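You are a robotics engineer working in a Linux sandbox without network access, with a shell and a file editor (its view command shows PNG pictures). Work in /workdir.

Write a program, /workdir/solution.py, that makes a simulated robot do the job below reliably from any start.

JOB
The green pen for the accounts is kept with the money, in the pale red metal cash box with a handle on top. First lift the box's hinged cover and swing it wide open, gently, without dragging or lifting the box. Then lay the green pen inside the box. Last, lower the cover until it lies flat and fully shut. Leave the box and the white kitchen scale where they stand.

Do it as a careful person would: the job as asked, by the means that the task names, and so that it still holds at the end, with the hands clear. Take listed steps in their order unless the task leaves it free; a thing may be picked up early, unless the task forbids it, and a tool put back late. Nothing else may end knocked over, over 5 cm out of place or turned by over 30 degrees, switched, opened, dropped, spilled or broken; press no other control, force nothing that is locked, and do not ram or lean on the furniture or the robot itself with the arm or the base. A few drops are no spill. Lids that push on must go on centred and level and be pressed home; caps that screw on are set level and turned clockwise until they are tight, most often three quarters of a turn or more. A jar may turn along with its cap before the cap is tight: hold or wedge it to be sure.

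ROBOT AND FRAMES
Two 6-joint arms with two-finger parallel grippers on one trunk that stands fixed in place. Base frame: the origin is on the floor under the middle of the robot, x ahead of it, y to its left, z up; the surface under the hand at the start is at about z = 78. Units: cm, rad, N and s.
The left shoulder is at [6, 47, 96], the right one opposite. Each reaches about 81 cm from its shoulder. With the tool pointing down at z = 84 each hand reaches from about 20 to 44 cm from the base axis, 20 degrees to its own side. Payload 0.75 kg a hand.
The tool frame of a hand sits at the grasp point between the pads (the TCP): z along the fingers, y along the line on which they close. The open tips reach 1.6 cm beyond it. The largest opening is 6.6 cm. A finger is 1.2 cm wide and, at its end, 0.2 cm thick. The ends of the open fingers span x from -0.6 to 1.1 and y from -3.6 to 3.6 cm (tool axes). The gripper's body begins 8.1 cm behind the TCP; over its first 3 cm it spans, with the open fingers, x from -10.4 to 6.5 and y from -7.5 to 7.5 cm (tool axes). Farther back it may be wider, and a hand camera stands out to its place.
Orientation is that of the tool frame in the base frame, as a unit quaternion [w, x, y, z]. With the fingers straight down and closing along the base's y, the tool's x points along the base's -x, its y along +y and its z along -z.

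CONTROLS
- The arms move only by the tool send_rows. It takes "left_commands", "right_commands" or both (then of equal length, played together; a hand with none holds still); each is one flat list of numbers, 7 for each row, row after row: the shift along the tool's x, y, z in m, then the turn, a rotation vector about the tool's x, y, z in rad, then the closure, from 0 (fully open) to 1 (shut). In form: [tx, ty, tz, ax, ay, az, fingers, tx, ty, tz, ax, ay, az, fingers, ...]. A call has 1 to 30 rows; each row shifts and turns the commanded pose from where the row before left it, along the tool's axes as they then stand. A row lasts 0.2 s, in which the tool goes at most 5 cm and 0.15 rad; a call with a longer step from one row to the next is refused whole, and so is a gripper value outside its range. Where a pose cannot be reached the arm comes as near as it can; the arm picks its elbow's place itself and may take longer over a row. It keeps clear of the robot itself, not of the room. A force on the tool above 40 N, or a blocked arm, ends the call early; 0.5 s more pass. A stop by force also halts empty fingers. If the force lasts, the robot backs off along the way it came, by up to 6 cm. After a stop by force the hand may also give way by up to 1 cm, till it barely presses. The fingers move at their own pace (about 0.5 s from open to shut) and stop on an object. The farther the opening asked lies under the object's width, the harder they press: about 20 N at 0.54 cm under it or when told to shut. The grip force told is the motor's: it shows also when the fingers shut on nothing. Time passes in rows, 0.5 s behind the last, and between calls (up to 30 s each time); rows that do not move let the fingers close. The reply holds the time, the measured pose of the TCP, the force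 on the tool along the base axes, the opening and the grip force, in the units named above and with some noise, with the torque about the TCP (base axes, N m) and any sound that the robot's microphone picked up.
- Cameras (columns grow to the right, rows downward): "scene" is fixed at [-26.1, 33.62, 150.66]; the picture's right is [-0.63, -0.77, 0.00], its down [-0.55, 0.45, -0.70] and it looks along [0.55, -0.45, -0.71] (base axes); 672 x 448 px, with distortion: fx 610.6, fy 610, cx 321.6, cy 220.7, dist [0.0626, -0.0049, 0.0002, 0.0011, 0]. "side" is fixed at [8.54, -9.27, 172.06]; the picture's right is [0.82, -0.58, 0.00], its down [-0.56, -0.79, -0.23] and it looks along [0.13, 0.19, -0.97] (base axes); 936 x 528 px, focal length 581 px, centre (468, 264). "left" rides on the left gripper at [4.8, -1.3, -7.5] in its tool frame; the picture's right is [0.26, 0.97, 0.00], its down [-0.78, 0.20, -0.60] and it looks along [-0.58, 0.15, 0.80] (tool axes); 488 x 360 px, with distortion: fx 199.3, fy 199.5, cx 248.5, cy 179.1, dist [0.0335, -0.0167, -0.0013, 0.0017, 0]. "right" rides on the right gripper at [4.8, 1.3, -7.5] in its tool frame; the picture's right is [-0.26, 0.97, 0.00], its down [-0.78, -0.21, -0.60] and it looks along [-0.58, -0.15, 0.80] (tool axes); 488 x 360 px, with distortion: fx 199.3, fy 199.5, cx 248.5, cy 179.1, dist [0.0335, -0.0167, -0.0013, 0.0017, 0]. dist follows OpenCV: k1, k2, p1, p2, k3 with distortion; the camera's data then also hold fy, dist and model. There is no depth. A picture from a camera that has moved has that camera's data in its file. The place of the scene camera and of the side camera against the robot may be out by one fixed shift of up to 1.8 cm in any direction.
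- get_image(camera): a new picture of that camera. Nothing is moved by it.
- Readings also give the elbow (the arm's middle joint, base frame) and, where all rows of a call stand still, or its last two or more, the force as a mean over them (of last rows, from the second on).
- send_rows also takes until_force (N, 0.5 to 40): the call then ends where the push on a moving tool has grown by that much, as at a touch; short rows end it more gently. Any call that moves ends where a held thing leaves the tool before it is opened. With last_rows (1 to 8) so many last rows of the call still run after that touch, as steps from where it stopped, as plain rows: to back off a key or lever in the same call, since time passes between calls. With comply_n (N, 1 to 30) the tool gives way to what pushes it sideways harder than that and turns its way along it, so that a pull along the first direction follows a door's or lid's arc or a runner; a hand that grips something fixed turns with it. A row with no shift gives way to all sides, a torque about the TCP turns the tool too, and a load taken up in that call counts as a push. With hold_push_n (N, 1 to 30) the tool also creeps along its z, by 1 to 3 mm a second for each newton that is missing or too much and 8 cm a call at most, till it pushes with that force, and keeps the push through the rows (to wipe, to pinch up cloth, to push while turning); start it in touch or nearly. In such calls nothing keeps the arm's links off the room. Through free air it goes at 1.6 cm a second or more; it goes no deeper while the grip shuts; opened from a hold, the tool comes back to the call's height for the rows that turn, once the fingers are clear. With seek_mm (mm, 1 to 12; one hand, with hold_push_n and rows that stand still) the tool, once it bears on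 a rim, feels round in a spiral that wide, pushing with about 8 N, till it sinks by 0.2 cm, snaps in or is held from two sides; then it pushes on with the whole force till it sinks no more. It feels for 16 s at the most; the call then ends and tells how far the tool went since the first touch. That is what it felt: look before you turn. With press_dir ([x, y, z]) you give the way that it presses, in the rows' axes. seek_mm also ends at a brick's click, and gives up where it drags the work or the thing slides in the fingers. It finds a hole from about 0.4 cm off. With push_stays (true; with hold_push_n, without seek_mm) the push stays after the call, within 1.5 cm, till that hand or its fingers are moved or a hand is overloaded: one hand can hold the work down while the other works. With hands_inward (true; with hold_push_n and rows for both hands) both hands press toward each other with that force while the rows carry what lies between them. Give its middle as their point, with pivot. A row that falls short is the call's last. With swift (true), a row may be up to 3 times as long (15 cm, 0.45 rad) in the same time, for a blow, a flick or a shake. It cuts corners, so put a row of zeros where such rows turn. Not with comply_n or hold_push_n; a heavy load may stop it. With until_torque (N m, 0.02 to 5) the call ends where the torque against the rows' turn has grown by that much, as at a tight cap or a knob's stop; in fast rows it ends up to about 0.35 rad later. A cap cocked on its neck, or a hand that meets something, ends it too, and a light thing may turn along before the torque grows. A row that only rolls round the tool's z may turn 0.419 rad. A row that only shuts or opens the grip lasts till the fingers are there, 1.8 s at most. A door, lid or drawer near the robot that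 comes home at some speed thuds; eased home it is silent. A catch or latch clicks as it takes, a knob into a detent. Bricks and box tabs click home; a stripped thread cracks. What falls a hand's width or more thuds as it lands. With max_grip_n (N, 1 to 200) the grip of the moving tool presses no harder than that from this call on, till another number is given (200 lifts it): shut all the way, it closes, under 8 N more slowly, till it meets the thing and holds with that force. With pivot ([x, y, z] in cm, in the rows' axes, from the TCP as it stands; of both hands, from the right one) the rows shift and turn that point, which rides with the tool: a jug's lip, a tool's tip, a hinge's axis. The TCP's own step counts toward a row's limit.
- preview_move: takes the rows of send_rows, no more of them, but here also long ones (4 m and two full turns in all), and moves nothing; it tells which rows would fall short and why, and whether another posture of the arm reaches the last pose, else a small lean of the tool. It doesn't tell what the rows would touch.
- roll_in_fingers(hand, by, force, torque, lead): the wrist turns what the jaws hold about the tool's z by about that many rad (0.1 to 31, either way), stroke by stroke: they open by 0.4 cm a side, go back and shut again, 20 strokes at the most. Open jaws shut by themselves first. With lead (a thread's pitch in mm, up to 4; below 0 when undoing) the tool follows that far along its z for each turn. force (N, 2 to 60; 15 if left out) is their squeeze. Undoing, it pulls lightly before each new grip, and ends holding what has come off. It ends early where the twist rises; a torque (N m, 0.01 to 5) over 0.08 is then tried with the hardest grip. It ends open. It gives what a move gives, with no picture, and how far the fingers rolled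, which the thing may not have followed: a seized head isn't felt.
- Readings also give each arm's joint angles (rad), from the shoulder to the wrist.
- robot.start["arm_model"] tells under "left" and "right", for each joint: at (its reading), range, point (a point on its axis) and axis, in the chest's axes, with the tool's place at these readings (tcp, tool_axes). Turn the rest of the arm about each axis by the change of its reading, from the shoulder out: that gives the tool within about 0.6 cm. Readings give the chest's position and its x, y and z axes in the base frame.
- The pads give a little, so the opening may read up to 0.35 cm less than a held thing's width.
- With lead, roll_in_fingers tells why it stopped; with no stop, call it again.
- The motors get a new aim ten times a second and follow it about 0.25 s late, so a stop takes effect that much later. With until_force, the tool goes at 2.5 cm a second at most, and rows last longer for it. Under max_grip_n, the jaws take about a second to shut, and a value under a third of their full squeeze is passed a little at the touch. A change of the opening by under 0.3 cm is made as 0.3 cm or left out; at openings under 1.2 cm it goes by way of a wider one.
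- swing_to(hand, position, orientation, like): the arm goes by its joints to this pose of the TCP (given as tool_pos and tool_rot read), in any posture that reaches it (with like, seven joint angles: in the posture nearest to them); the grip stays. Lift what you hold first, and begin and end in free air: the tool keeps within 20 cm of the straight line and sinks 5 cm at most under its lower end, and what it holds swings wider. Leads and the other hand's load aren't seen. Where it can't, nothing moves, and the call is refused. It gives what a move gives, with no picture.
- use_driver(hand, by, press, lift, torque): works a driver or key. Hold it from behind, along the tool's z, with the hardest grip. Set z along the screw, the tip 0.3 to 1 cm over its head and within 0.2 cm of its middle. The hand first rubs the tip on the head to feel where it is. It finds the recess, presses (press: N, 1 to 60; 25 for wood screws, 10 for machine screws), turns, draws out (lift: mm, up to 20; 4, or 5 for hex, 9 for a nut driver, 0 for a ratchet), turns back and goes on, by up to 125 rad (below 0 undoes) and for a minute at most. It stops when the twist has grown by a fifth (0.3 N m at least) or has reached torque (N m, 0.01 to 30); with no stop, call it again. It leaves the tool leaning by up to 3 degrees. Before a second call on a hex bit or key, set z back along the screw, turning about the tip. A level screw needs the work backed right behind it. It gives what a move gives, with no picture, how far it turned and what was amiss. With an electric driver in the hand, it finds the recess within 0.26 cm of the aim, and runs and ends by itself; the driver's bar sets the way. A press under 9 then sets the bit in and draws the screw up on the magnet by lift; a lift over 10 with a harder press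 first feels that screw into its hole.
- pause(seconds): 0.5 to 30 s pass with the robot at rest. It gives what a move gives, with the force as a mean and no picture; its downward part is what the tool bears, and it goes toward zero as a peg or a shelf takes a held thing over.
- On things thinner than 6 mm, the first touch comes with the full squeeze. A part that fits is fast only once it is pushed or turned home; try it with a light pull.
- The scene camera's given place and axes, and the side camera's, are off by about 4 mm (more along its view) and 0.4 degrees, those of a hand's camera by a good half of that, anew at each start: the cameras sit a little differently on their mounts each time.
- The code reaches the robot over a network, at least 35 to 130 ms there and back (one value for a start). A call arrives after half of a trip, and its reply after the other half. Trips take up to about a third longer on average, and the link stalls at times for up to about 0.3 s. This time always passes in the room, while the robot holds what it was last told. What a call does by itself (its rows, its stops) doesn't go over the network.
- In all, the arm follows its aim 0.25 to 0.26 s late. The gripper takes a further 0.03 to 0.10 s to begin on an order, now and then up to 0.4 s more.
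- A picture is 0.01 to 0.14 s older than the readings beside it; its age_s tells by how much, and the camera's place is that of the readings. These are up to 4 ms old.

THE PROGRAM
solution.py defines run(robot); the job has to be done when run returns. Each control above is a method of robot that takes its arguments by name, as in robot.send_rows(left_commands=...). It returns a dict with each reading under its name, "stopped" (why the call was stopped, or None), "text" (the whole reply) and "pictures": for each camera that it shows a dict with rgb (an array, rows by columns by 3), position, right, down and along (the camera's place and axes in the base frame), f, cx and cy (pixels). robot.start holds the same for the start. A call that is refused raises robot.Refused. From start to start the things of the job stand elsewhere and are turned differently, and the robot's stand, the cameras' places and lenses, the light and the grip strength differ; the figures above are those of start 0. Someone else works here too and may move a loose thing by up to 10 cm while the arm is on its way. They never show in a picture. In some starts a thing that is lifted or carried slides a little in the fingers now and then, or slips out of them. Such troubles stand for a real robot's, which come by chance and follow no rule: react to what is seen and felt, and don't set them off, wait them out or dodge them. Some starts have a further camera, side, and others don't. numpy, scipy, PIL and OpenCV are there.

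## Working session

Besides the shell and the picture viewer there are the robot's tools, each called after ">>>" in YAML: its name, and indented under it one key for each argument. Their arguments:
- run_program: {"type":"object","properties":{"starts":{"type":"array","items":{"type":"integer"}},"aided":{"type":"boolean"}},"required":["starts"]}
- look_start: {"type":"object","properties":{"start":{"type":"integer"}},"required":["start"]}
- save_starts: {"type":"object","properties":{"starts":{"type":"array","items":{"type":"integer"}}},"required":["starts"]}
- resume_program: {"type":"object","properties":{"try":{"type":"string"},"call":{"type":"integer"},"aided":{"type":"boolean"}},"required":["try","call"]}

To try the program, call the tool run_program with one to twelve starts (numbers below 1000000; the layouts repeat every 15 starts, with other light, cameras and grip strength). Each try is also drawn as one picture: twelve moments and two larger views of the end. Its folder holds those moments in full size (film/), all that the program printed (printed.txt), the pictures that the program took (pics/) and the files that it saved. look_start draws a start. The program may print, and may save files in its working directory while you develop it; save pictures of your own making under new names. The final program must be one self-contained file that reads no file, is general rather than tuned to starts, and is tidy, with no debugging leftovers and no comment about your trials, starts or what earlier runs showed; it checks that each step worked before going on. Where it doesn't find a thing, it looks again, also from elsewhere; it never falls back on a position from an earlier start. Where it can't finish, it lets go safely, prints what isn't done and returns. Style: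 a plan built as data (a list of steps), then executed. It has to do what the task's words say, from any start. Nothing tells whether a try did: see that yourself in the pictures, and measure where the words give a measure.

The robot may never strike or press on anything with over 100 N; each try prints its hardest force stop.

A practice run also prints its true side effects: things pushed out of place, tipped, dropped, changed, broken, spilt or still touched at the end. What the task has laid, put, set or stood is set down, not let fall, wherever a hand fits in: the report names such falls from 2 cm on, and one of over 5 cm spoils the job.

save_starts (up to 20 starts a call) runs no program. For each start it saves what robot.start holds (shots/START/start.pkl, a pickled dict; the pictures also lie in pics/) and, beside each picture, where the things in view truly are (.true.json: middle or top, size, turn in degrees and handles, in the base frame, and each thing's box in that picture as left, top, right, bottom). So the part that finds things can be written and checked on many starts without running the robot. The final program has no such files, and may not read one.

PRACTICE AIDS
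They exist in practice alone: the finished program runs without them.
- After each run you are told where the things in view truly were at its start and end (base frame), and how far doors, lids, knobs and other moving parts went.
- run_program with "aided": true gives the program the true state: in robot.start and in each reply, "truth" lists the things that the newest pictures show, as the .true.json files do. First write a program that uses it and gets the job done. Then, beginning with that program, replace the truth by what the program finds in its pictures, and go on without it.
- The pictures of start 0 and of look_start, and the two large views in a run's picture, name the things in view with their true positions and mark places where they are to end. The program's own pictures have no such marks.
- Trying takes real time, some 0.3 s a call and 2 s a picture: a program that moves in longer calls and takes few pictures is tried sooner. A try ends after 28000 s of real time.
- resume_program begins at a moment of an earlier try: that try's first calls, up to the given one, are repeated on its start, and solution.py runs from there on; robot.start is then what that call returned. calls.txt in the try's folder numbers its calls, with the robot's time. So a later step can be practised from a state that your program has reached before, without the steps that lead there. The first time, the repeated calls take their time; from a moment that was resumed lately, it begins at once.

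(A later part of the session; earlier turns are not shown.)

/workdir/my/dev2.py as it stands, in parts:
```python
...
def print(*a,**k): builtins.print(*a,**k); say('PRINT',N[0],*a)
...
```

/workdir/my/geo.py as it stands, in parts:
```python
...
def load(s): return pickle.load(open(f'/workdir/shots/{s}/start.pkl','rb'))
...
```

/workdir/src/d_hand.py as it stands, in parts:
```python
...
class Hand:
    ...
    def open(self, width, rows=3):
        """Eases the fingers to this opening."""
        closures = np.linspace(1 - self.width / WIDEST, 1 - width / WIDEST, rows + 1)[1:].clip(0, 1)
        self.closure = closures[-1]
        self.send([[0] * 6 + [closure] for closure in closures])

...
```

>>> run_program:
  starts: [62,63,66,88,83,71]
  aided: true

```text
start 62: the program ran to its end; ended at 193 s after 164 calls; force stops 0; side effects: none; picture: runs/018_start62/film.png
truly, at the start (base frame, cm): cash box lid middle [35.6, 6.0, 84.7], turned to -0.0 degrees (shut 0.0, open 100.0); pen middle [27.5, -19.4, 78.5], turned -75.0 degrees; coriander drawer middle [53.2, -11.2, 102.4], slid to 0.0 (shut 0.0, open 11.3); cardamom drawer middle [53.2, -11.2, 111.9], slid to 0.0 (shut 0.0, open 11.3); curry powder drawer middle [53.2, 13.4, 111.9], slid to 0.0 (shut 0.0, open 11.3); cumin drawer middle [53.2, 1.1, 102.4], slid to 0.0 (shut 0.0, open 11.3); cloves drawer middle [53.2, 1.1, 111.9], slid to 0.0 (shut 0.0, open 11.3); salt drawer middle [53.2, 13.4, 121.4], slid to 0.0 (shut 0.0, open 11.3); turmeric drawer middle [53.2, 13.4, 102.4], slid to 0.0 (shut 0.0, open 11.3); pepper drawer middle [53.2, -23.5, 102.4], slid to 0.0 (shut 0.0, open 11.3); dried anchovies drawer middle [53.2, -11.2, 121.4], slid to 0.0 (shut 0.0,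 open 11.3); fenugreek drawer middle [53.2, -23.5, 111.9], slid to 0.0 (shut 0.0, open 11.3); kitchen scale tare button middle [37.1, -22.5, 79.9], slid to -0.0 (shut 0.0, open 0.2); fenugreek packet middle [55.0, -23.5, 110.4], turned -90.0 degrees; sugar drawer middle [53.2, 1.1, 121.4], slid to 0.0 (shut 0.0, open 11.3); cash box middle [35.7, 6.0, 81.0], turned -90.0 degrees
truly, at the end (base frame, cm): cash box lid middle [35.7, 6.3, 84.7], turned to -0.0 degrees (shut 0.0, open 100.0); pen middle [34.8, 5.7, 79.0], turned -88.0 degrees; kitchen scale tare button middle [37.1, -22.5, 79.9], slid to -0.0 (shut 0.0, open 0.2); coconut jam can middle [47.0, 30.2, 84.0], turned -81.0 degrees; cash box middle [35.9, 6.3, 81.0], turned -89.0 degrees; sweet corn can middle [47.1, 38.1, 84.0], turned -95.0 degrees; lychees can middle [38.1, 54.6, 84.0], turned -98.0 degrees; turmeric drawer middle [53.2, 13.4, 102.4], slid to 0.0 (shut 0.0, open 11.3); curry powder drawer middle [53.2, 13.4, 111.9], slid to 0.0 (shut 0.0, open 11.3); lychees can middle [47.0, 46.5, 84.0], turned -81.0 degrees; pepper drawer middle [53.2, -23.5, 102.4], slid to 0.0 (shut 0.0, open 11.3); fenugreek drawer middle [53.2, -23.5, 111.9], slid to 0.0 (shut 0.0, open 11.3); salt drawer middle [53.2, 13.4, 121.4], slid to 0.0 (shut 0.0, open 11.3)
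truly, parts that move: cash box lid turns from 0 (shut) to 100 (open) degrees: -0 at the start, -0 to 93.7 on the way, -0 at the end; coriander drawer slides from 0 (shut) to 113 (open) mm: 0 at the start, 0 to 0 on the way, 0 at the end; cardamom drawer slides from 0 (shut) to 113 (open) mm: 0 at the start, 0 to 0 on the way, 0 at the end; curry powder drawer slides from 0 (shut) to 113 (open) mm: 0 at the start, 0 to 0 on the way, 0 at the end; cumin drawer slides from 0 (shut) to 113 (open) mm: 0 at the start, 0 to 0 on the way, 0 at the end; cloves drawer slides from 0 (shut) to 113 (open) mm: 0 at the start, 0 to 0 on the way, 0 at the end; salt drawer slides from 0 (shut) to 113 (open) mm: 0 at the start, 0 to 0 on the way, 0 at the end; turmeric drawer slides from 0 (shut) to 113 (open) mm: 0 at the start, 0 to 0 on the way, 0 at the end
Done: the green pen is in the box and the cover is shut.

start 63: the program ran to its end; ended at 213 s after 178 calls; force stops 0; side effects: none; picture: runs/018_start63/film.png
truly, at the start (base frame, cm): cash box lid middle [49.9, -0.1, 84.7], turned to -0.0 degrees (shut 0.0, open 100.0); pen middle [37.8, -23.5, 78.5], turned -124.0 degrees; fenugreek drawer middle [63.2, -23.4, 111.9], slid to 0.0 (shut 0.0, open 11.3); pepper drawer middle [63.2, -23.4, 102.4], slid to 0.0 (shut 0.0, open 11.3); cardamom drawer middle [63.2, -11.1, 111.9], slid to 0.0 (shut 0.0, open 11.3); peanuts drawer middle [63.2, -23.4, 121.4], slid to 0.0 (shut 0.0, open 11.3); coriander drawer middle [63.2, -11.1, 102.4], slid to 0.0 (shut 0.0, open 11.3); dried anchovies drawer middle [63.2, -11.1, 121.4], slid to 0.0 (shut 0.0, open 11.3); turmeric drawer middle [63.2, 13.5, 102.4], slid to 0.0 (shut 0.0, open 11.3);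 curry powder drawer middle [63.2, 13.5, 111.9], slid to 0.0 (shut 0.0, open 11.3); cash box middle [50.0, -0.1, 81.0], turned -90.0 degrees; cumin drawer middle [63.2, 1.2, 102.4], slid to 0.0 (shut 0.0, open 11.3); cloves drawer middle [63.2, 1.2, 111.9], slid to 0.0 (shut 0.0, open 11.3); kitchen scale tare button middle [51.4, -28.6, 79.9], slid to -0.0 (shut 0.0, open 0.2); salt drawer middle [63.2, 13.5, 121.4], slid to 0.0 (shut 0.0, open 11.3); toasted coconut drawer middle [63.2, -23.4, 130.9], slid to 0.0 (shut 0.0, open 11.3)
truly, at the end (base frame, cm): cash box lid middle [50.2, 0.4, 84.7], turned to -0.0 degrees (shut 0.0, open 100.0); pen middle [49.6, -0.5, 79.0], turned -87.0 degrees; kitchen scale tare button middle [51.4, -28.6, 79.9], slid to -0.0 (shut 0.0, open 0.2)
truly, parts that move: cash box lid turns from 0 (shut) to 100 (open) degrees: -0 at the start, -0 to 93.9 on the way, -0 at the end; fenugreek drawer slides from 0 (shut) to 113 (open) mm: 0 at the start, 0 to 0 on the way, 0 at the end; pepper drawer slides from 0 (shut) to 113 (open) mm: 0 at the start, 0 to 0 on the way, 0 at the end; cardamom drawer slides from 0 (shut) to 113 (open) mm: 0 at the start, 0 to 0 on the way, 0 at the end; peanuts drawer slides from 0 (shut) to 113 (open) mm: 0 at the start, 0 to 0 on the way, 0 at the end; coriander drawer slides from 0 (shut) to 113 (open) mm: 0 at the start, 0 to 0 on the way, 0 at the end; dried anchovies drawer slides from 0 (shut) to 113 (open) mm: 0 at the start, 0 to 0 on the way, 0 at the end; turmeric drawer slides from 0 (shut) to 113 (open) mm: 0 at the start, 0 to 0 on the way, 0 at the end
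Trouble in the step 'swing the cover wide open': the right camera has lost sight of the cover
Done: the green pen is in the box and the cover is shut.

start 66: the program ran to its end; ended at 201 s after 161 calls; force stops 0; side effects: none; picture: runs/018_start66/film.png
truly, at the start (base frame, cm): cash box lid middle [29.6, 11.0, 84.7], turned to -0.0 degrees (shut 0.0, open 100.0); pen middle [24.1, -19.1, 78.5], turned 67.0 degrees; coriander drawer middle [48.2, -6.2, 102.4], slid to 0.0 (shut 0.0, open 11.3); cardamom drawer middle [48.2, -6.2, 111.9], slid to 0.0 (shut 0.0, open 11.3); pepper drawer middle [48.2, -18.5, 102.4], slid to 0.0 (shut 0.0, open 11.3); curry powder drawer middle [48.2, 18.4, 111.9], slid to 0.0 (shut 0.0, open 11.3); cloves drawer middle [48.2, 6.1, 111.9], slid to 0.0 (shut 0.0, open 11.3); fenugreek drawer middle [48.2, -18.5, 111.9], slid to 0.0 (shut 0.0, open 11.3); turmeric drawer middle [48.2, 18.4, 102.4], slid to 0.0 (shut 0.0, open 11.3); cumin drawer middle [48.2, 6.1, 102.4], slid to 0.0 (shut 0.0, open 11.3); curry powder packet middle [50.0, 18.4, 110.4], turned -90.0 degrees; cloves packet middle [50.0, 6.1, 110.4], turned -90.0 degrees; pepper packet middle [50.0, -18.5, 100.9]; dried anchovies drawer middle [48.2, -6.2, 121.4], slid to 0.0 (shut 0.0, open 11.3); salt drawer middle [48.2, 18.4, 121.4], slid to 0.0 (shut 0.0, open 11.3); sugar drawer middle [48.2, 6.1, 121.4], slid to 0.0 (shut 0.0, open 11.3)
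truly, at the end (base frame, cm): cash box lid middle [29.6, 11.3, 84.7], turned to -0.0 degrees (shut 0.0, open 100.0); pen middle [30.2, 10.5, 79.0], turned 89.0 degrees; cash box middle [29.7, 11.3, 81.0], turned -89.0 degrees; coconut jam can middle [42.0, 35.2, 84.0], turned -81.0 degrees; turmeric drawer middle [48.2, 18.4, 102.4], slid to 0.0 (shut 0.0, open 11.3); kitchen scale tare button middle [31.1, -17.5, 79.9], slid to -0.0 (shut 0.0, open 0.2); curry powder drawer middle [48.2, 18.4, 111.9], slid to 0.0 (shut 0.0, open 11.3); turmeric packet middle [50.0, 18.4, 100.9]; curry powder packet middle [50.0, 18.4, 110.4], turned -90.0 degrees; sweet corn can middle [42.1, 43.1, 84.0], turned -95.0 degrees; salt drawer middle [48.2, 18.4, 121.4], slid to 0.0 (shut 0.0, open 11.3); cumin drawer middle [48.2, 6.1, 102.4], slid to 0.0 (shut 0.0, open 11.3); pepper drawer middle [48.2, -18.5, 102.4], slid to 0.0 (shut 0.0, open 11.3); cloves drawer middle [48.2, 6.1, 111.9], slid to 0.0 (shut 0.0, open 11.3); cumin packet middle [50.0, 6.1, 100.9]; lychees can middle [42.0, 51.5, 84.0], turned -81.0 degrees
truly, parts that move: cash box lid turns from 0 (shut) to 100 (open) degrees: -0 at the start, -0 to 90.6 on the way, -0 at the end; coriander drawer slides from 0 (shut) to 113 (open) mm: 0 at the start, 0 to 0 on the way, 0 at the end; cardamom drawer slides from 0 (shut) to 113 (open) mm: 0 at the start, 0 to 0 on the way, 0 at the end; pepper drawer slides from 0 (shut) to 113 (open) mm: 0 at the start, 0 to 0 on the way, 0 at the end; curry powder drawer slides from 0 (shut) to 113 (open) mm: 0 at the start, 0 to 0 on the way, 0 at the end; cloves drawer slides from 0 (shut) to 113 (open) mm: 0 at the start, 0 to 0 on the way, 0 at the end; fenugreek drawer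 slides from 0 (shut) to 113 (open) mm: 0 at the start, 0 to 0 on the way, 0 at the end; turmeric drawer slides from 0 (shut) to 113 (open) mm: 0 at the start, 0 to 0 on the way, 0 at the end
Done: the green pen is in the box and the cover is shut.

start 88: the program ran to its end; ended at 203 s after 161 calls; force stops 0; side effects: none; picture: runs/018_start88/film.png
truly, at the start (base frame, cm): cash box lid middle [40.0, 11.0, 84.7], turned to -0.0 degrees (shut 0.0, open 100.0); pen middle [31.6, -12.9, 78.5], turned 109.0 degrees; curry powder drawer middle [58.2, 18.4, 111.9], slid to 0.0 (shut 0.0, open 11.3); coriander drawer middle [58.2, -6.2, 102.4], slid to 0.0 (shut 0.0, open 11.3); cardamom drawer middle [58.2, -6.2, 111.9], slid to 0.0 (shut 0.0, open 11.3); kitchen scale tare button middle [41.5, -17.5, 79.9], slid to -0.0 (shut 0.0, open 0.2); turmeric drawer middle [58.2, 18.4, 102.4], slid to 0.0 (shut 0.0, open 11.3); salt drawer middle [58.2, 18.4, 121.4], slid to 0.0 (shut 0.0, open 11.3); pepper drawer middle [58.2, -18.5, 102.4], slid to 0.0 (shut 0.0, open 11.3); fenugreek drawer middle [58.2, -18.5, 111.9], slid to 0.0 (shut 0.0, open 11.3); cloves drawer middle [58.2, 6.1, 111.9], slid to 0.0 (shut 0.0, open 11.3); dried anchovies drawer middle [58.2, -6.2, 121.4], slid to 0.0 (shut 0.0, open 11.3); cumin drawer middle [58.2, 6.1, 102.4], slid to 0.0 (shut 0.0, open 11.3); sugar drawer middle [58.2, 6.1, 121.4], slid to 0.0 (shut 0.0, open 11.3); cash box middle [40.1, 11.0, 81.0], turned -90.0 degrees; peanuts drawer middle [58.2, -18.5, 121.4], slid to 0.0 (shut 0.0, open 11.3)
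truly, at the end (base frame, cm): cash box lid middle [39.4, 11.5, 84.7], turned to -0.0 degrees (shut 0.0, open 100.0); pen middle [39.1, 11.5, 79.2], turned 91.0 degrees; cash box middle [39.6, 11.5, 81.0], turned -88.0 degrees; kitchen scale tare button middle [41.5, -17.5, 79.9], slid to -0.0 (shut 0.0, open 0.2); coconut jam can middle [52.0, 35.2, 84.0], turned -81.0 degrees; turmeric drawer middle [58.2, 18.4, 102.4], slid to 0.0 (shut 0.0, open 11.3)
truly, parts that move: cash box lid turns from 0 (shut) to 100 (open) degrees: -0 at the start, -0 to 90.8 on the way, -0 at the end; curry powder drawer slides from 0 (shut) to 113 (open) mm: 0 at the start, 0 to 0 on the way, 0 at the end; coriander drawer slides from 0 (shut) to 113 (open) mm: 0 at the start, 0 to 0 on the way, 0 at the end; cardamom drawer slides from 0 (shut) to 113 (open) mm: 0 at the start, 0 to 0 on the way, 0 at the end; kitchen scale tare button slides from 0 (shut) to 2 (open) mm: -0 at the start, -0 to -0 on the way, -0 at the end; turmeric drawer slides from 0 (shut) to 113 (open) mm: 0 at the start, 0 to 0 on the way, 0 at the end; salt drawer slides from 0 (shut) to 113 (open) mm: 0 at the start, 0 to 0 on the way, 0 at the end; pepper drawer slides from 0 (shut) to 113 (open) mm: 0 at the start, 0 to 0 on the way, 0 at the end
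Done: the green pen is in the box and the cover is shut.

start 83: the program ran to its end; ended at 209 s after 175 calls; force stops 0; side effects: none; picture: runs/018_start83/film.png
truly, at the start (base frame, cm): cash box lid middle [44.9, -6.3, 84.7], turned to -0.0 degrees (shut 0.0, open 100.0); pen middle [29.5, -12.1, 78.5], turned -89.0 degrees; nasi lemak packet middle [46.5, 56.4, 114.3]; nasi lemak packet middle [46.7, 67.1, 114.3]; packet tray middle [52.0, 62.0, 113.1], turned -90.0 degrees; cloves drawer middle [58.2, -13.8, 111.9], slid to 0.0 (shut 0.0, open 11.3); cumin drawer middle [58.2, -13.8, 102.4], slid to 0.0 (shut 0.0, open 11.3); cardamom drawer middle [58.2, -26.1, 111.9], slid to 0.0 (shut 0.0, open 11.3); sugar drawer middle [58.2, -13.8, 121.4], slid to 0.0 (shut 0.0, open 11.3); nasi lemak packet middle [57.2, 56.5, 114.3]; sugar packet middle [60.0, -13.9, 119.9], turned -90.0 degrees; coriander drawer middle [58.2, -26.1, 102.4], slid to 0.0 (shut 0.0, open 11.3); dried anchovies drawer middle [58.2, -26.1, 121.4], slid to 0.0 (shut 0.0, open 11.3); evaporated milk can middle [42.9, 47.5, 84.0], turned -95.0 degrees; curry powder drawer middle [58.2, -1.5, 111.9], slid to 0.0 (shut 0.0, open 11.3); lychees can middle [43.1, 39.6, 84.0], turned -98.0 degrees
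truly, at the end (base frame, cm): cash box lid middle [45.2, -5.9, 84.7], turned to -0.0 degrees (shut 0.0, open 100.0); pen middle [44.6, -6.5, 79.1], turned -89.0 degrees; lychees can middle [43.1, 39.6, 84.0], turned -98.0 degrees; kitchen scale tare button middle [46.4, -34.8, 79.9], slid to -0.0 (shut 0.0, open 0.2); evaporated milk can middle [42.9, 47.5, 84.0], turned -95.0 degrees; lychees can middle [52.0, 31.5, 84.0], turned -81.0 degrees; sweet corn can middle [52.1, 23.1, 84.0], turned -95.0 degrees; coconut jam can middle [52.0, 15.2, 84.0], turned -81.0 degrees; lychees can middle [52.1, 39.5, 84.0], turned -80.0 degrees; nasi lemak packet middle [46.5, 56.4, 114.3]; pepper drawer middle [58.2, -38.4, 102.4], slid to 0.0 (shut 0.0, open 11.3); coconut jam can middle [42.9, 55.9, 84.0], turned -91.0 degrees
truly, parts that move: cash box lid turns from 0 (shut) to 100 (open) degrees: -0 at the start, -0 to 91.1 on the way, -0 at the end; cloves drawer slides from 0 (shut) to 113 (open) mm: 0 at the start, 0 to 0 on the way, 0 at the end; cumin drawer slides from 0 (shut) to 113 (open) mm: 0 at the start, 0 to 0 on the way, 0 at the end; cardamom drawer slides from 0 (shut) to 113 (open) mm: 0 at the start, 0 to 0 on the way, 0 at the end; sugar drawer slides from 0 (shut) to 113 (open) mm: 0 at the start, 0 to 0 on the way, 0 at the end; coriander drawer slides from 0 (shut) to 113 (open) mm: 0 at the start, 0 to 0 on the way, 0 at the end; dried anchovies drawer slides from 0 (shut) to 113 (open) mm: 0 at the start, 0 to 0 on the way, 0 at the end; curry powder drawer slides from 0 (shut) to 113 (open) mm: 0 at the start, 0 to 0 on the way, 0 at the end
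Done: the green pen is in the box and the cover is shut.

start 71: the program ran to its end; ended at 247 s after 197 calls; force stops 0; side effects: none; picture: runs/018_start71/film.png
truly, at the start (base frame, cm): cash box lid middle [44.9, 1.0, 84.7], turned to -0.0 degrees (shut 0.0, open 100.0); pen middle [31.1, -18.5, 78.5], turned 72.0 degrees; turmeric drawer middle [58.2, 13.4, 102.4], slid to 0.0 (shut 0.0, open 11.3); curry powder drawer middle [58.2, 13.4, 111.9], slid to 0.0 (shut 0.0, open 11.3); cumin drawer middle [58.2, 1.1, 102.4], slid to 0.0 (shut 0.0, open 11.3); cloves drawer middle [58.2, 1.1, 111.9], slid to 0.0 (shut 0.0, open 11.3); cash box middle [45.0, 1.0, 81.0], turned -90.0 degrees; cardamom drawer middle [58.2, -11.2, 111.9], slid to 0.0 (shut 0.0, open 11.3); salt drawer middle [58.2, 13.4, 121.4], slid to 0.0 (shut 0.0, open 11.3); sugar drawer middle [58.2, 1.1, 121.4], slid to 0.0 (shut 0.0, open 11.3); coriander drawer middle [58.2, -11.2, 102.4], slid to 0.0 (shut 0.0, open 11.3); dried anchovies drawer middle [58.2, -11.2, 121.4], slid to 0.0 (shut 0.0, open 11.3); fenugreek drawer middle [58.2, -23.5, 111.9], slid to 0.0 (shut 0.0, open 11.3); pepper drawer middle [58.2, -23.5, 102.4], slid to 0.0 (shut 0.0, open 11.3); peanuts drawer middle [58.2, -23.5, 121.4], slid to 0.0 (shut 0.0, open 11.3); sesame drawer middle [58.2, -11.2, 130.9], slid to 0.0 (shut 0.0, open 11.3)
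truly, at the end (base frame, cm): cash box lid middle [44.5, 1.4, 84.7], turned to -0.0 degrees (shut 0.0, open 100.0); pen middle [44.0, 0.9, 79.2], turned 92.0 degrees; kitchen scale tare button middle [46.4, -27.5, 79.9], slid to -0.0 (shut 0.0, open 0.2); coconut jam can middle [52.0, 30.2, 84.0], turned -81.0 degrees; sweet corn can middle [52.1, 38.1, 84.0], turned -95.0 degrees; lychees can middle [43.1, 54.6, 84.0], turned -98.0 degrees
truly, parts that move: cash box lid turns from 0 (shut) to 100 (open) degrees: -0 at the start, -0 to 92.2 on the way, -0 at the end; turmeric drawer slides from 0 (shut) to 113 (open) mm: 0 at the start, 0 to 0 on the way, 0 at the end; curry powder drawer slides from 0 (shut) to 113 (open) mm: 0 at the start, 0 to 0 on the way, 0 at the end; cumin drawer slides from 0 (shut) to 113 (open) mm: 0 at the start, 0 to 0 on the way, 0 at the end; cloves drawer slides from 0 (shut) to 113 (open) mm: 0 at the start, 0 to 0 on the way, 0 at the end; cardamom drawer slides from 0 (shut) to 113 (open) mm: 0 at the start, 0 to 0 on the way, 0 at the end; salt drawer slides from 0 (shut) to 113 (open) mm: 0 at the start, 0 to 0 on the way, 0 at the end; sugar drawer slides from 0 (shut) to 113 (open) mm: 0 at the start, 0 to 0 on the way, 0 at the end
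Trouble in the step 'lay the green pen in the box': the pen is not where it was seen
Done: the green pen is in the box and the cover is shut.
```

```bash
cd /workdir/my && cat > sm.py <<'E'
import pickle,sys,glob,re,numpy as np
def th(r,n):
    for t in r.get('truth',[]):
        if t['name']==n and 'centre' in t: return t
for run in sys.argv[1:]:
  for d in sorted(glob.glob(f'/workdir/runs/{int(run):03d}_start*')):
    L=pickle.load(open(d+'/log.pkl','rb')); p0=None; by={}; last=None; zmax=0; tilt=0; drop=0; la=None; heard=[]; fmax=0
    for n,tag,name,kw,r in L:
        l=th(r,'cash box lid'); b=th(r,'cash box')
        if name!='get_image':
            if 'heard' in r['text']: heard.append(f'{n}{tag}')
            fmax=max(fmax,np.linalg.norm(r['right_wrist_force']),np.linalg.norm(r['left_wrist_force']))
        if l:
            p=np.array(l['pivot']); p0=p if p0 is None else p0
            if last is not None: by[tag]=by.get(tag,0)+np.linalg.norm(p-last)
            last=p; zmax=max(zmax,p[2]-p0[2])
            if la is not None and tag in('hand_cover_over','draw_fork_out'): drop=max(drop,la-l['now'])
            la=l['now']
        if b: tilt=max(tilt,b.get('tilt',0))
    fits=re.findall(r'(\d+) fit .* ang (\S+) \((\S+)\) skew.* (\d+) (\d\.\d+)',open(d+'/out.txt').read())
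    weak=[f"{n}:{s}/{sh}" for n,a,t,s,sh in fits if int(s)<70 or float(sh)<0.68]; off=[f"{n}:{a}/{t}" for n,a,t,s,sh in fits if t!='None' and abs(float(a)-float(t))>2.5]
    print(d.split('/')[-1],'moved',(last-p0).round(1)[:2],'up %.1f tilt %d drop %.0f F %.0f'%(zmax,tilt,drop,fmax),{k[:14]:round(float(v),1) for k,v in by.items() if v>0.25},heard,'weak',weak,'off',off)
E
python3 sm.py 18; python3 sm.py 12 | cut -c1-420 | grep -v start68; grep -B6 -A8 PRINT ../runs/018_start63/out.txt | head -17 | cut -c1-150;  grep -B6 -A10 PRINT ../runs/018_start71/out.txt | head -19 | cut -c1-170
```

```text
018_start62 moved [0.2 0.4] up 0.0 tilt 0 drop 0 F 18 {'lift_cover': 0.5, 'shut_cover': 0.3} [] weak [] off []
018_start63 moved [0.4 0.5] up 0.0 tilt 0 drop 1 F 28 {'lift_cover': 1.6, 'swing_cover_up': 0.6, 'shut_cover': 0.9} ['170release_handle'] weak ['48:38/0.36', '64:61/0.84'] off ['6:2.9/-0.0', '43:29.7/32.6', '48:62.5/71.1', '58:89.1/92.9', '60:90.1/93.9', '62:87.1/93.5', '64:86.1/92.2']
018_start66 moved [0.  0.4] up 0.0 tilt 0 drop 0 F 25 {'lift_cover': 0.6} [] weak ['31:87/0.54', '51:74/0.67'] off ['55:93.0/90.3']
018_start71 moved [-0.4  0.6] up 0.0 tilt 0 drop 1 F 29 {'lift_cover': 0.5, 'shut_cover': 1.0} [] weak ['47:80/0.65', '160:79/0.60'] off ['84:95.4/92.2']
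018_start83 moved [0.3 0.4] up 0.0 tilt 0 drop 1 F 27 {'lift_cover': 1.8} [] weak ['59:76/0.67'] off []
018_start88 moved [-0.5  0.7] up 0.0 tilt 0 drop 1 F 32 {'lift_cover': 0.5, 'shut_cover': 0.3} [] weak [] off []
012_start60 moved [0.5 0.8] up 0.0 tilt 0 drop 2 F 26 {'take_handle': 0.3, 'lift_cover': 0.3, 'swing_cover_do': 0.4} [] weak ['39:84/0.60'] off ['39:20.5/26.1']
012_start65 moved [0.2 0.4] up 0.0 tilt 0 drop 1 F 32 {'take_handle': 0.3, 'lift_cover': 0.5} [] weak [] off ['119:87.9/91.6']
012_start73 moved [0.2 0.2] up 0.0 tilt 0 drop 1 F 40 {'lift_cover': 0.8} [] weak ['32:87/0.64'] off ['6:4.4/-0.0', '9:5.4/-0.0', '12:5.0/-0.0']
   34 fit d[-0.17 -0.42  0.92] yaw -0.1 ang 33.2 (33.0) skew[-3.1  1.   1.2] 119 0.77 
35 fork_cover t=46 w 0.55 4.5 fork 33 | lid 33.1 box [56.7, -0.1] 0 pen ([37.8, -23.5, 78.5], -124.0, 0)
   43 fit d[0.18 1.91 0.64] yaw -0.2 ang 29.7 (32.6) skew[-1.  -2.4 -2.4] 79 0.92 
43 hand_cover_over t=54 w 6.6 4.53 fork 44 | lid 32.6 box [56.7, -0.1] 0 pen ([37.8, -23.5, 78.5], -124.0, 0)
   48 fit d[-0.42  0.19  1.3 ] yaw -0.1 ang 62.5 (71.1) skew[-1.7  1.   1. ] 38 0.36 BAD
48 swing_cover_up t=59 w 6.6 4.51 fork 74 | lid 71.1 box [56.8, 0.0] 1 pen ([37.8, -23.5, 78.5], -124.0, 0)
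PRINT 48 Trouble in the step 'swing the cover wide open': the right camera has lost sight of the cover
   50 fit d[ 1.28  1.18 -0.09] yaw -0.2 ang 68.9 (71.2) skew[-0.9 -4.6 -2.5] 120 0.79 
50 watch_box t=60 w 6.6 4.51 fork 74 | lid 71.2 box [56.8, 0.0] 1 pen ([37.8, -23.5, 78.5], -124.0, 0)
   51 fit d[ 0.04 -0.25  1.  ] yaw 0.0 ang 70.9 (71.3) skew[-2.4 -0.1  0.8] 87 0.76 
   54 fit d[-0.14 -0.29  1.59] yaw 0.1 ang 87.8 (87.1) skew[-1.   0.   0.5] 77 0.71 
   56 fit d[ 0.19 -0.38  1.63] yaw 0.2 ang 90.0 (92.2) skew[-0.9 -3.1  0.4] 84 0.79 
   58 fit d[ 0.35 -0.41  1.58] yaw 0.2 ang 89.1 (92.9) skew[-0.9 -4.8  0.4] 80 0.77 
   60 fit d[ 0.43 -0.36  1.21] yaw 0.2 ang 90.1 (93.9) skew[-2.1 -3.6  0.7] 82 0.75 
   62 fit d[ 0.71 -0.38  0.94] yaw 0.2 ang 87.1 (93.5) skew[-2.6 -6.   0.7] 71 0.81 
--
169 shut_cover t=197 w 0.53 4.6 fork None | lid 3.4 box [57.5, 0.4] 0 pen ([49.7, -0.5, 79.0], -87.0, 54)
   72 pens [(array([ 31.24, -17.98,  78.76]), 72, 8.1, 0.83)] ([31.1, -18.5, 78.5], 72.0)
   74 pens [(array([ 33.68, -18.38,  78.76]), 72, 8.2, 0.78)] ([35.8, -18.9, 78.5], 74.0)
   77 pens [(array([ 36.99, -20.27,  78.76]), 70, 4.9, 0.58)] ([38.0, -19.2, 78.6], 68.0)
   81 pens [] ([38.0, -19.2, 78.6], 68.0)
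81 close_in_on_pen t=97 w 6.57 3.57 fork None | lid 92.2 box [52.0, 1.3] 0 pen ([38.0, -19.2, 78.6], 68.0, 72)
81 pick_up_pen t=97 w 6.57 3.57 fork None | lid 92.2 box [52.0, 1.3] 0 pen ([38.0, -19.2, 78.6], 68.0, 72)
PRINT 81 Trouble in the step 'lay the green pen in the box': the pen is not where it was seen
82 rest_right t=100 w 6.57 6.57 fork None | lid 92.2 box [52.0, 1.3] 0 pen ([38.0, -19.2, 78.6], 68.0, 72)
   84 fit d[-0.39 -0.74 -0.01] yaw 0.2 ang 95.4 (92.2) skew[ 3.1 -1.4 -1.1] 158 0.92 
84 watch_box t=102 w 6.57 6.57 fork None | lid 92.2 box [52.0, 1.3] 0 pen ([38.0, -19.2, 78.6], 68.0, 72)
85 rest_hands t=106 w 6.57 6.57 fork None | lid 92.2 box [52.0, 1.3] 0 pen ([38.0, -19.2, 78.6], 68.0, 72)
   89 fit d[0.46 0.45 0.33] yaw 0.2 ang 91.6 (92.2) skew[ 1.4  0.1 -3.6] 200 0.90 
   90 pens [] ([38.0, -19.2, 78.6], 68.0)
90 look_into_box t=111 w 6.57 6.57 fork None | lid 92.2 box [52.0, 1.3] 0 pen ([38.0, -19.2, 78.6], 68.0, 72)
   92 pens [] ([38.0, -19.2, 78.6], 68.0)
   94 pens [(array([ 38.68, -16.87,  78.83]), 65, 5.1, 0.59)] ([38.0, -19.2, 78.6], 68.0)
94 find_pen t=116 w 6.57 6.57 fork None | lid 92.2 box [52.0, 1.3] 0 pen ([38.0, -19.2, 78.6], 68.0, 72)
--
170 draw_fork_out t=206 w 0.53 4.6 fork None | lid 29.1 box [52.1, 1.5] 1 pen ([44.4, 0.8, 79.2], 91.0, 90)
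```

```bash
cd /workdir; wc -l src/*.py; cat my/mk.sh; cat src/a_head.py src/b_vision.py
```

```text
   51 src/a_head.py
  284 src/b_vision.py
   71 src/c_pen.py
  128 src/d_hand.py
  140 src/e_poses.py
  470 src/f_job.py
 1144 total
#!/bin/bash
cd /workdir; if [ "$1" = final ]; then cat src/*.py > solution.py; else cat src/*.py my/dev2.py > solution.py; fi; python3 -m py_compile solution.py && rm -rf __pycache__
"""Opens the cash box, lays the green pen in it and shuts it again.

The cover falls shut unless it is swung past upright, and a cabinet hangs right behind it, so
the hands share the swing: the left one moves it by the handle near shut, the right one takes
its side edge between the open fingers for the rest. The right hand also carries the pen.
Lengths are in cm. The box frame has its origin in the middle of the hinge, x backward, z up.
"""
from contextlib import suppress
from dataclasses import dataclass, field, replace
from typing import Callable, NamedTuple

import cv2
import numpy as np
from scipy.ndimage import map_coordinates
from scipy.spatial.transform import Rotation

TABLE_Z = 78.0
HINGE_HEIGHT = 6.1
BODY_LOW, BODY_HIGH = (-14.1, -9.92, -5.66), (-0.17, 9.92, -0.1)
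COVER_LOW, COVER_HIGH = (-14.25, -10.0, -0.1), (-0.2, 10.0, 0.95)
BODY_ROUND, COVER_ROUND = 0.85, 0.7
HANDLE = np.array([-11.6, 0.0, 3.5])
BAR_RADIUS, BAR_REACH = 0.33, 2.0
X, Y, Z = np.eye(3)


# ---------------------------------------------------------------- geometry

def unit(v):
    return np.asarray(v, float) / np.linalg.norm(v)


def turn(vector):
    return Rotation.from_rotvec(vector).as_matrix()


def about(axis, degrees):
    return turn(np.radians(degrees) * axis)


def turn_vector(matrix):
    return Rotation.from_matrix(matrix).as_rotvec()


def tool_axes(along, closing):
    """The orientation whose fingers point along one way and close as nearly as can be along another."""
    z = unit(along)
    y = unit(closing - z * (z @ closing))
    return np.column_stack([np.cross(y, z), y, z])


# ---------------------------------------------------------------- pictures

ROBOT_GREY = np.array([0.095, 0.08])
BOX_PINK = np.array([0.335, 0.185])


class View:
    """A picture freed of distortion. Its camera may be turned a little about `pivot`."""

    def __init__(self, picture, pivot=None):
        self.focal = np.array([picture["f"], picture.get("fy", picture["f"])])
        self.centre = np.array([picture["cx"], picture["cy"]])
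        self.position = np.array(picture["position"], float)
        self.axes = np.column_stack([picture["right"], picture["down"], picture["along"]])
        self.on_hand = pivot is not None
        self.pivot = np.array(pivot, float) if self.on_hand else self.position
        matrix = np.array([[self.focal[0], 0, self.centre[0]], [0, self.focal[1], self.centre[1]], [0, 0, 1]])
        rgb = np.asarray(picture["rgb"], np.float32)
        distortion = np.array(picture.get("dist", np.zeros(5)), float)
        maps = cv2.initUndistortRectifyMap(matrix, distortion, None, matrix, rgb.shape[1::-1], cv2.CV_32FC1)
        rgb = cv2.remap(rgb, *maps, cv2.INTER_LINEAR, borderMode=cv2.BORDER_REPLICATE)
        self.rgb = white_balanced(cv2.GaussianBlur(rgb, (0, 0), 0.7))

    def placed(self, skew):
        error = turn(skew)
        return self.pivot + error @ (self.position - self.pivot), error @ self.axes

    def project(self, points, skew):
        position, axes = self.placed(skew)
        local = (points - position) @ axes
        return local[..., :2] / np.maximum(local[..., 2:], 0.5) * self.focal + self.centre

    def on_level(self, pixels, height, skew):
        position, axes = self.placed(skew)
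        rays = np.column_stack([(pixels - self.centre) / self.focal, np.ones(len(pixels))]) @ axes.T
        return position + rays * (height - position[2]) / np.minimum(rays[:, 2:], -1e-3)

    def shows(self, pixels, margin=2):
        return np.all((pixels >= margin) & (pixels <= np.array(self.rgb.shape[1::-1]) - 1 - margin), axis=-1)

    def colours(self, pixels):
        where = [pixels[..., 1], pixels[..., 0]]
        return np.stack([map_coordinates(self.rgb[..., c], where, order=1, mode="nearest") for c in range(3)], -1)

    def lookup(self, image, pixels):
        """The values of a map of this picture at these pixels; 0 outside it."""
        index = np.clip(np.rint(pixels), 0, np.array(image.shape[::-1]) - 1).astype(int)
        return image[index[..., 1], index[..., 0]] * self.shows(pixels)


def chroma(rgb):
    """Log red over green and log green over blue, which shade hardly changes."""
    logs = np.log(rgb + 3.0)
    return logs[..., :2] - logs[..., 1:]


def white_balanced(rgb):
    """Takes out the camera's colour cast, going by the robot's own dark grey parts."""
    samples = cv2.blur(rgb, (5, 5))[::3, ::3].reshape(-1, 3)
    shades = chroma(samples[(samples[:, 1] > 12) & (samples[:, 1] < 80)])
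    grey = ROBOT_GREY
    for width in (0.1, 0.07, 0.05, 0.05):
        weights = np.exp(-0.5 * np.sum(((shades - grey) / width) ** 2, axis=1))
        grey = (weights @ shades + 20 * ROBOT_GREY) / (weights.sum() + 20)
    red, blue = 0.75 * (grey - ROBOT_GREY)
    return rgb * np.exp([-red, 0, blue]).astype(np.float32)


def vividness(rgb):
    """How much of its chroma a colour keeps: the cameras bleach what is bright."""
    return 1 - 0.64 * (rgb[..., :1] / 255) ** 2


def pinkness(rgb, shade):
    off = (chroma(rgb) - shade * vividness(rgb)) / 0.06
    return np.exp(-0.5 * np.sum(off ** 2, axis=-1)) * np.clip((rgb[..., 0] - 25) / 30, 0, 1)


def looks_like_robot(rgb):
    return (np.abs(chroma(rgb) - ROBOT_GREY + 0.02).max(axis=-1) < 0.11) & (rgb[..., 1] < 85)


# ---------------------------------------------------------------- finding the box

@dataclass
class Box:
    """The box as one camera places it. `skew` is that camera's turn from where it is read to be."""
    hinge: np.ndarray
    yaw: float = 0.0
    angle: float = 0.0
    skew: np.ndarray = field(default_factory=lambda: np.zeros(3))
    support: int = 0
    share: float = 0.0

    @property
    def trusted(self):
        return self.support >= 50 and self.share >= 0.6

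    @property
    def table(self):
        return self.hinge[2] - HINGE_HEIGHT

    def axes(self, angle=0.0):
        return about(Z, self.yaw) @ about(Y, angle)

    def point(self, local, angle=0.0):
        return self.hinge + np.asarray(local) @ self.axes(angle).T

    def local(self, point):
        return (point - self.hinge) @ self.axes()

    def holds(self, point):
        """Whether the point lies in the box or over it."""
        x, y, _ = self.local(point)
        return BODY_LOW[0] < x < BODY_HIGH[0] and abs(y) < 7


class Spread(NamedTuple):
    """How far the truth may lie from a guess at the box, in cm and degrees."""
    level: float
    height: float
    yaw: float
    angle: float
    skew: float


def rounded_block(low, high, radius):
    corners = []
    for quarter, (x, y) in enumerate([(high[0], high[1]), (low[0], high[1]), (low[0], low[1]), (high[0], low[1])]):
        middle = np.array([x, y]) - radius * np.sign([x - (low[0] + high[0]) / 2, y])
        for a in np.radians(90 * quarter + np.array([0, 45, 90])):
            corners += [[*(middle + radius * np.array([np.cos(a), np.sin(a)])), z] for z in (low[2], high[2])]
    return np.array(corners)


BODY = rounded_block(BODY_LOW, BODY_HIGH, BODY_ROUND)
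COVER = rounded_block(COVER_LOW, COVER_HIGH, COVER_ROUND)


def outline(view, box):
    """Points where the box's pink ends: place in their part, whether on the cover, pixel, normal away from it."""
    parts = [(BODY, 0.0), (COVER, box.angle)]
    corners = [view.project(box.point(block, angle), box.skew).astype(np.float32) for block, angle in parts]
    hulls = [cv2.convexHull(c, returnPoints=False)[:, 0] for c in corners]
    found = []

    def add(start, stop, part, spacing, wanted):
        count = int(np.linalg.norm(stop - start) / spacing)
        places = start + np.outer((np.arange(count) + 0.5) / max(count, 1), stop - start)
        pixels = view.project(box.point(places, parts[part][1]), box.skew)
        if count >= 3 and np.linalg.norm(pixels[-1] - pixels[0]) > 3:
            normal = unit((pixels[-1] - pixels[0]) @ [[0, -1], [1, 0]])
            found.extend([*place, part, *pixel, *normal] for place, pixel in zip(places, pixels)
                         if view.shows(pixel, 4) and wanted(pixel + normal))

    def depth_in(part, pixel):
        return cv2.pointPolygonTest(corners[part][hulls[part]], tuple(map(float, pixel)), True)

    for part, (block, _) in enumerate(parts):
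        for i, j in zip(hulls[part], np.roll(hulls[part], -1)):
            add(block[i], block[j], part, 0.5, lambda pixel: depth_in(1 - part, pixel) < 0)
    sight = HANDLE - (view.position - box.hinge) @ box.axes(box.angle)
    if sight[2] < 0 and view.focal[0] * BAR_RADIUS / np.linalg.norm(sight) > 2.5:
        for along in (Y, -Y):
            flank = HANDLE + BAR_RADIUS * unit(np.cross(sight, along))
            add(flank - BAR_REACH * along, flank + BAR_REACH * along, 1, 0.2, lambda pixel: depth_in(1, pixel) > 6)
    found = np.array(found).reshape(-1, 8)
    return found[:, :3], found[:, 3] > 0, found[:, 4:6], found[:, 6:]


def edges_near(view, pixels, normals, reach, shade):
    """Along each normal, the clearest step from pink to something else, and how clear it is."""
    offsets = np.arange(-reach - 3, reach + 3.1, 0.5)
    line = pixels[:, None] + offsets[:, None] * normals[:, None]
    sideways = (normals @ [[0, 1], [-1, 0]])[:, None]
    profile = np.mean([view.colours(line + k * sideways) for k in (-1.5, 0, 1.5)], axis=0)
    inside = (profile[:, :-12] + profile[:, 2:-10]) / 2
    outside = (profile[:, 10:-2] + profile[:, 12:]) / 2
    slope = np.linalg.norm(profile[:, 7:-5] - profile[:, 5:-7], axis=-1)
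    pink_in, pink_out = pinkness(inside, shade), pinkness(outside, shade)
    darkening = np.clip(1 - outside.sum(-1) / (inside.sum(-1) + 1), 0, 1)
    clarity = np.clip(pink_in - pink_out + 0.4 * pink_in * darkening, 0, 1) * view.shows(line[:, 6:-6], 3)
    score = np.sqrt(slope) * clarity * np.exp(-0.5 * (offsets[6:-6] / reach) ** 2)
    rows, best = np.arange(len(pixels)), score.argmax(axis=1)
    window = np.clip(best[:, None] + np.arange(-3, 4), 0, slope.shape[1] - 1)
    weights = slope[rows[:, None], window] ** 3 + 1e-9
    offset = np.sum(weights * offsets[6:-6][window], axis=1) / weights.sum(axis=1)
    hidden = looks_like_robot(outside[rows, best])
    return pixels + offset[:, None] * normals, np.where(hidden, 0, clarity[rows, best])


def own_shade(view, box):
    """The colour that the box has in this picture."""
    top = [[x, y, COVER_HIGH[2]] for x in np.linspace(-13, -1, 9) for y in np.linspace(-9, 9, 13)]
    pixels = view.project(box.point(top, box.angle), box.skew)
    colours = view.colours(pixels[view.shows(pixels)])
    shade = BOX_PINK
    for _ in range(3):
        weights = pinkness(colours, shade)
        shade = (weights @ (chroma(colours) / vividness(colours)) + 5 * BOX_PINK) / (weights.sum() + 5)
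    return shade


def fit_box(view, guess, spread, reaches=(12, 8, 5, 3, 3), prior=None):
    """Moves the guess till its outline lies on the picture's edges, keeping near the prior."""
    def values(box):
        return np.r_[box.hinge, box.yaw, box.angle, np.degrees(box.skew)]

    def boxed(v):
        return Box(v[:3], v[3], v[4], np.radians(v[5:]))

    def pixels_of(v):
        box = boxed(v)
        points = np.where(on_cover[:, None], box.point(places, box.angle), box.point(places))
        return view.project(points, box.skew)

    expected, v = values(prior or guess), values(guess)
    stiffness = np.diag(np.repeat(spread, [2, 1, 1, 1, 3]) ** -2.0)
    for reach in reaches:
        places, on_cover, pixels, normals = outline(view, boxed(v))
        if len(places) < 10:
            return replace(guess, support=0, share=0.0)
        targets, clarity = edges_near(view, pixels, normals, reach, own_shade(view, boxed(v)))
        for scale in np.array([0.5, 0.3, 0.2, 0.15]) * reach + 0.3:
            now = pixels_of(v)
            miss = np.sum((targets - now) * normals, axis=1)
            slopes = np.column_stack([np.sum((pixels_of(v + 0.01 * e) - now) * normals, axis=1) / 0.01
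                                      for e in np.eye(8)])
            weighted = slopes.T * np.minimum(clarity / 0.4, 1) / (1 + (miss / scale) ** 2) ** 2
            v = v + np.linalg.solve(weighted @ slopes + stiffness, weighted @ miss + stiffness @ (expected - v))
    agree = (clarity > 0.15) & (np.abs(miss) < 1.5)
    free = ~looks_like_robot(view.colours(pixels + 3 * normals))
    return replace(boxed(v), support=int(agree.sum()), share=agree.sum() / max(1, np.sum(agree | free)))


def search_box(view, guesses, shifts):
    """The few of these guesses, each moved by one of the shifts, that pink best fills and does not overflow."""
    rgb = cv2.GaussianBlur(view.rgb, (0, 0), 1.2)
    pink = np.where(looks_like_robot(rgb), 0, pinkness(rgb, BOX_PINK) * np.clip(rgb[..., 0] / 110, 0, 1) - 0.3)
    tiles = np.rint(shifts / 12)
    ranked = []
    for guess in guesses:
        for tile in np.unique(tiles, axis=0):
            hinges = guess.hinge + shifts[np.all(tiles == tile, axis=1)]
            box = replace(guess, hinge=hinges.mean(axis=0))
            places, on_cover, _, normals = (part[::3] for part in outline(view, box))
            if len(places) < 5:
                continue
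            rim = np.where(on_cover[:, None], box.point(places, box.angle), box.point(places))
            step = view.focal[0] / np.linalg.norm(rim - view.position, axis=1, keepdims=True) * normals
            shifted = view.project(rim + (hinges - box.hinge)[:, None], box.skew)
            scores = sum(weight * view.lookup(pink, shifted + depth * step).sum(axis=1)
                         for depth, weight in ((-3.0, 0.5), (-1.5, 0.7), (-0.6, 1), (0.6, -1), (1.5, -0.4)))
            ranked.append((scores.max(), replace(box, hinge=hinges[scores.argmax()])))
    return [box for score, box in sorted(ranked, key=lambda entry: -entry[0])[:4] if score > 0]


def lattice(first, second, span, step):
    """Shifts along two directions, up to `span` each way."""
    amounts = np.arange(-span, span + step / 2, step)
    return np.array([a * first + b * second for a in amounts for b in amounts])


def best_fit(fits):
    return max(fits, key=lambda box: box.support * box.share)


def locate_box(view, guess, spread, angles=None):
    """The best fit near the guess, tried from the guess itself and from shifts across the line of sight."""
    sight = unit(guess.point(np.mean(BODY, axis=0)) - view.position)
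    across = unit(np.cross(sight, view.axes[:, 1]))
    guesses = [replace(guess, angle=angle) for angle in angles or [guess.angle]]
    seeds = search_box(view, guesses, lattice(across, np.cross(sight, across), 2.5 * spread.level, spread.level / 4))
    return best_fit(fit_box(view, seed, spread, prior=guess) for seed in [guess, *seeds])


def search_table(view, angles):
    """The best fit anywhere on the table."""
    middle = np.array([47.0, 0.0, TABLE_Z + HINGE_HEIGHT])
    guesses = [Box(middle, yaw, angle) for yaw in (-10, 0, 10) for angle in angles]
    shifts = lattice(X, Y, 27, 1.0)
    spread = Spread(3.0, 1.0, 6.0, 4.0, 3.0) if view.on_hand else Spread(3.0, 0.1, 6.0, 0.5, 0.1)
    fits = [fit_box(view, seed, spread) for seed in search_box(view, guesses, shifts[np.abs(shifts[:, 0]) < 19])]
    return best_fit([guesses[0], *fits])
```

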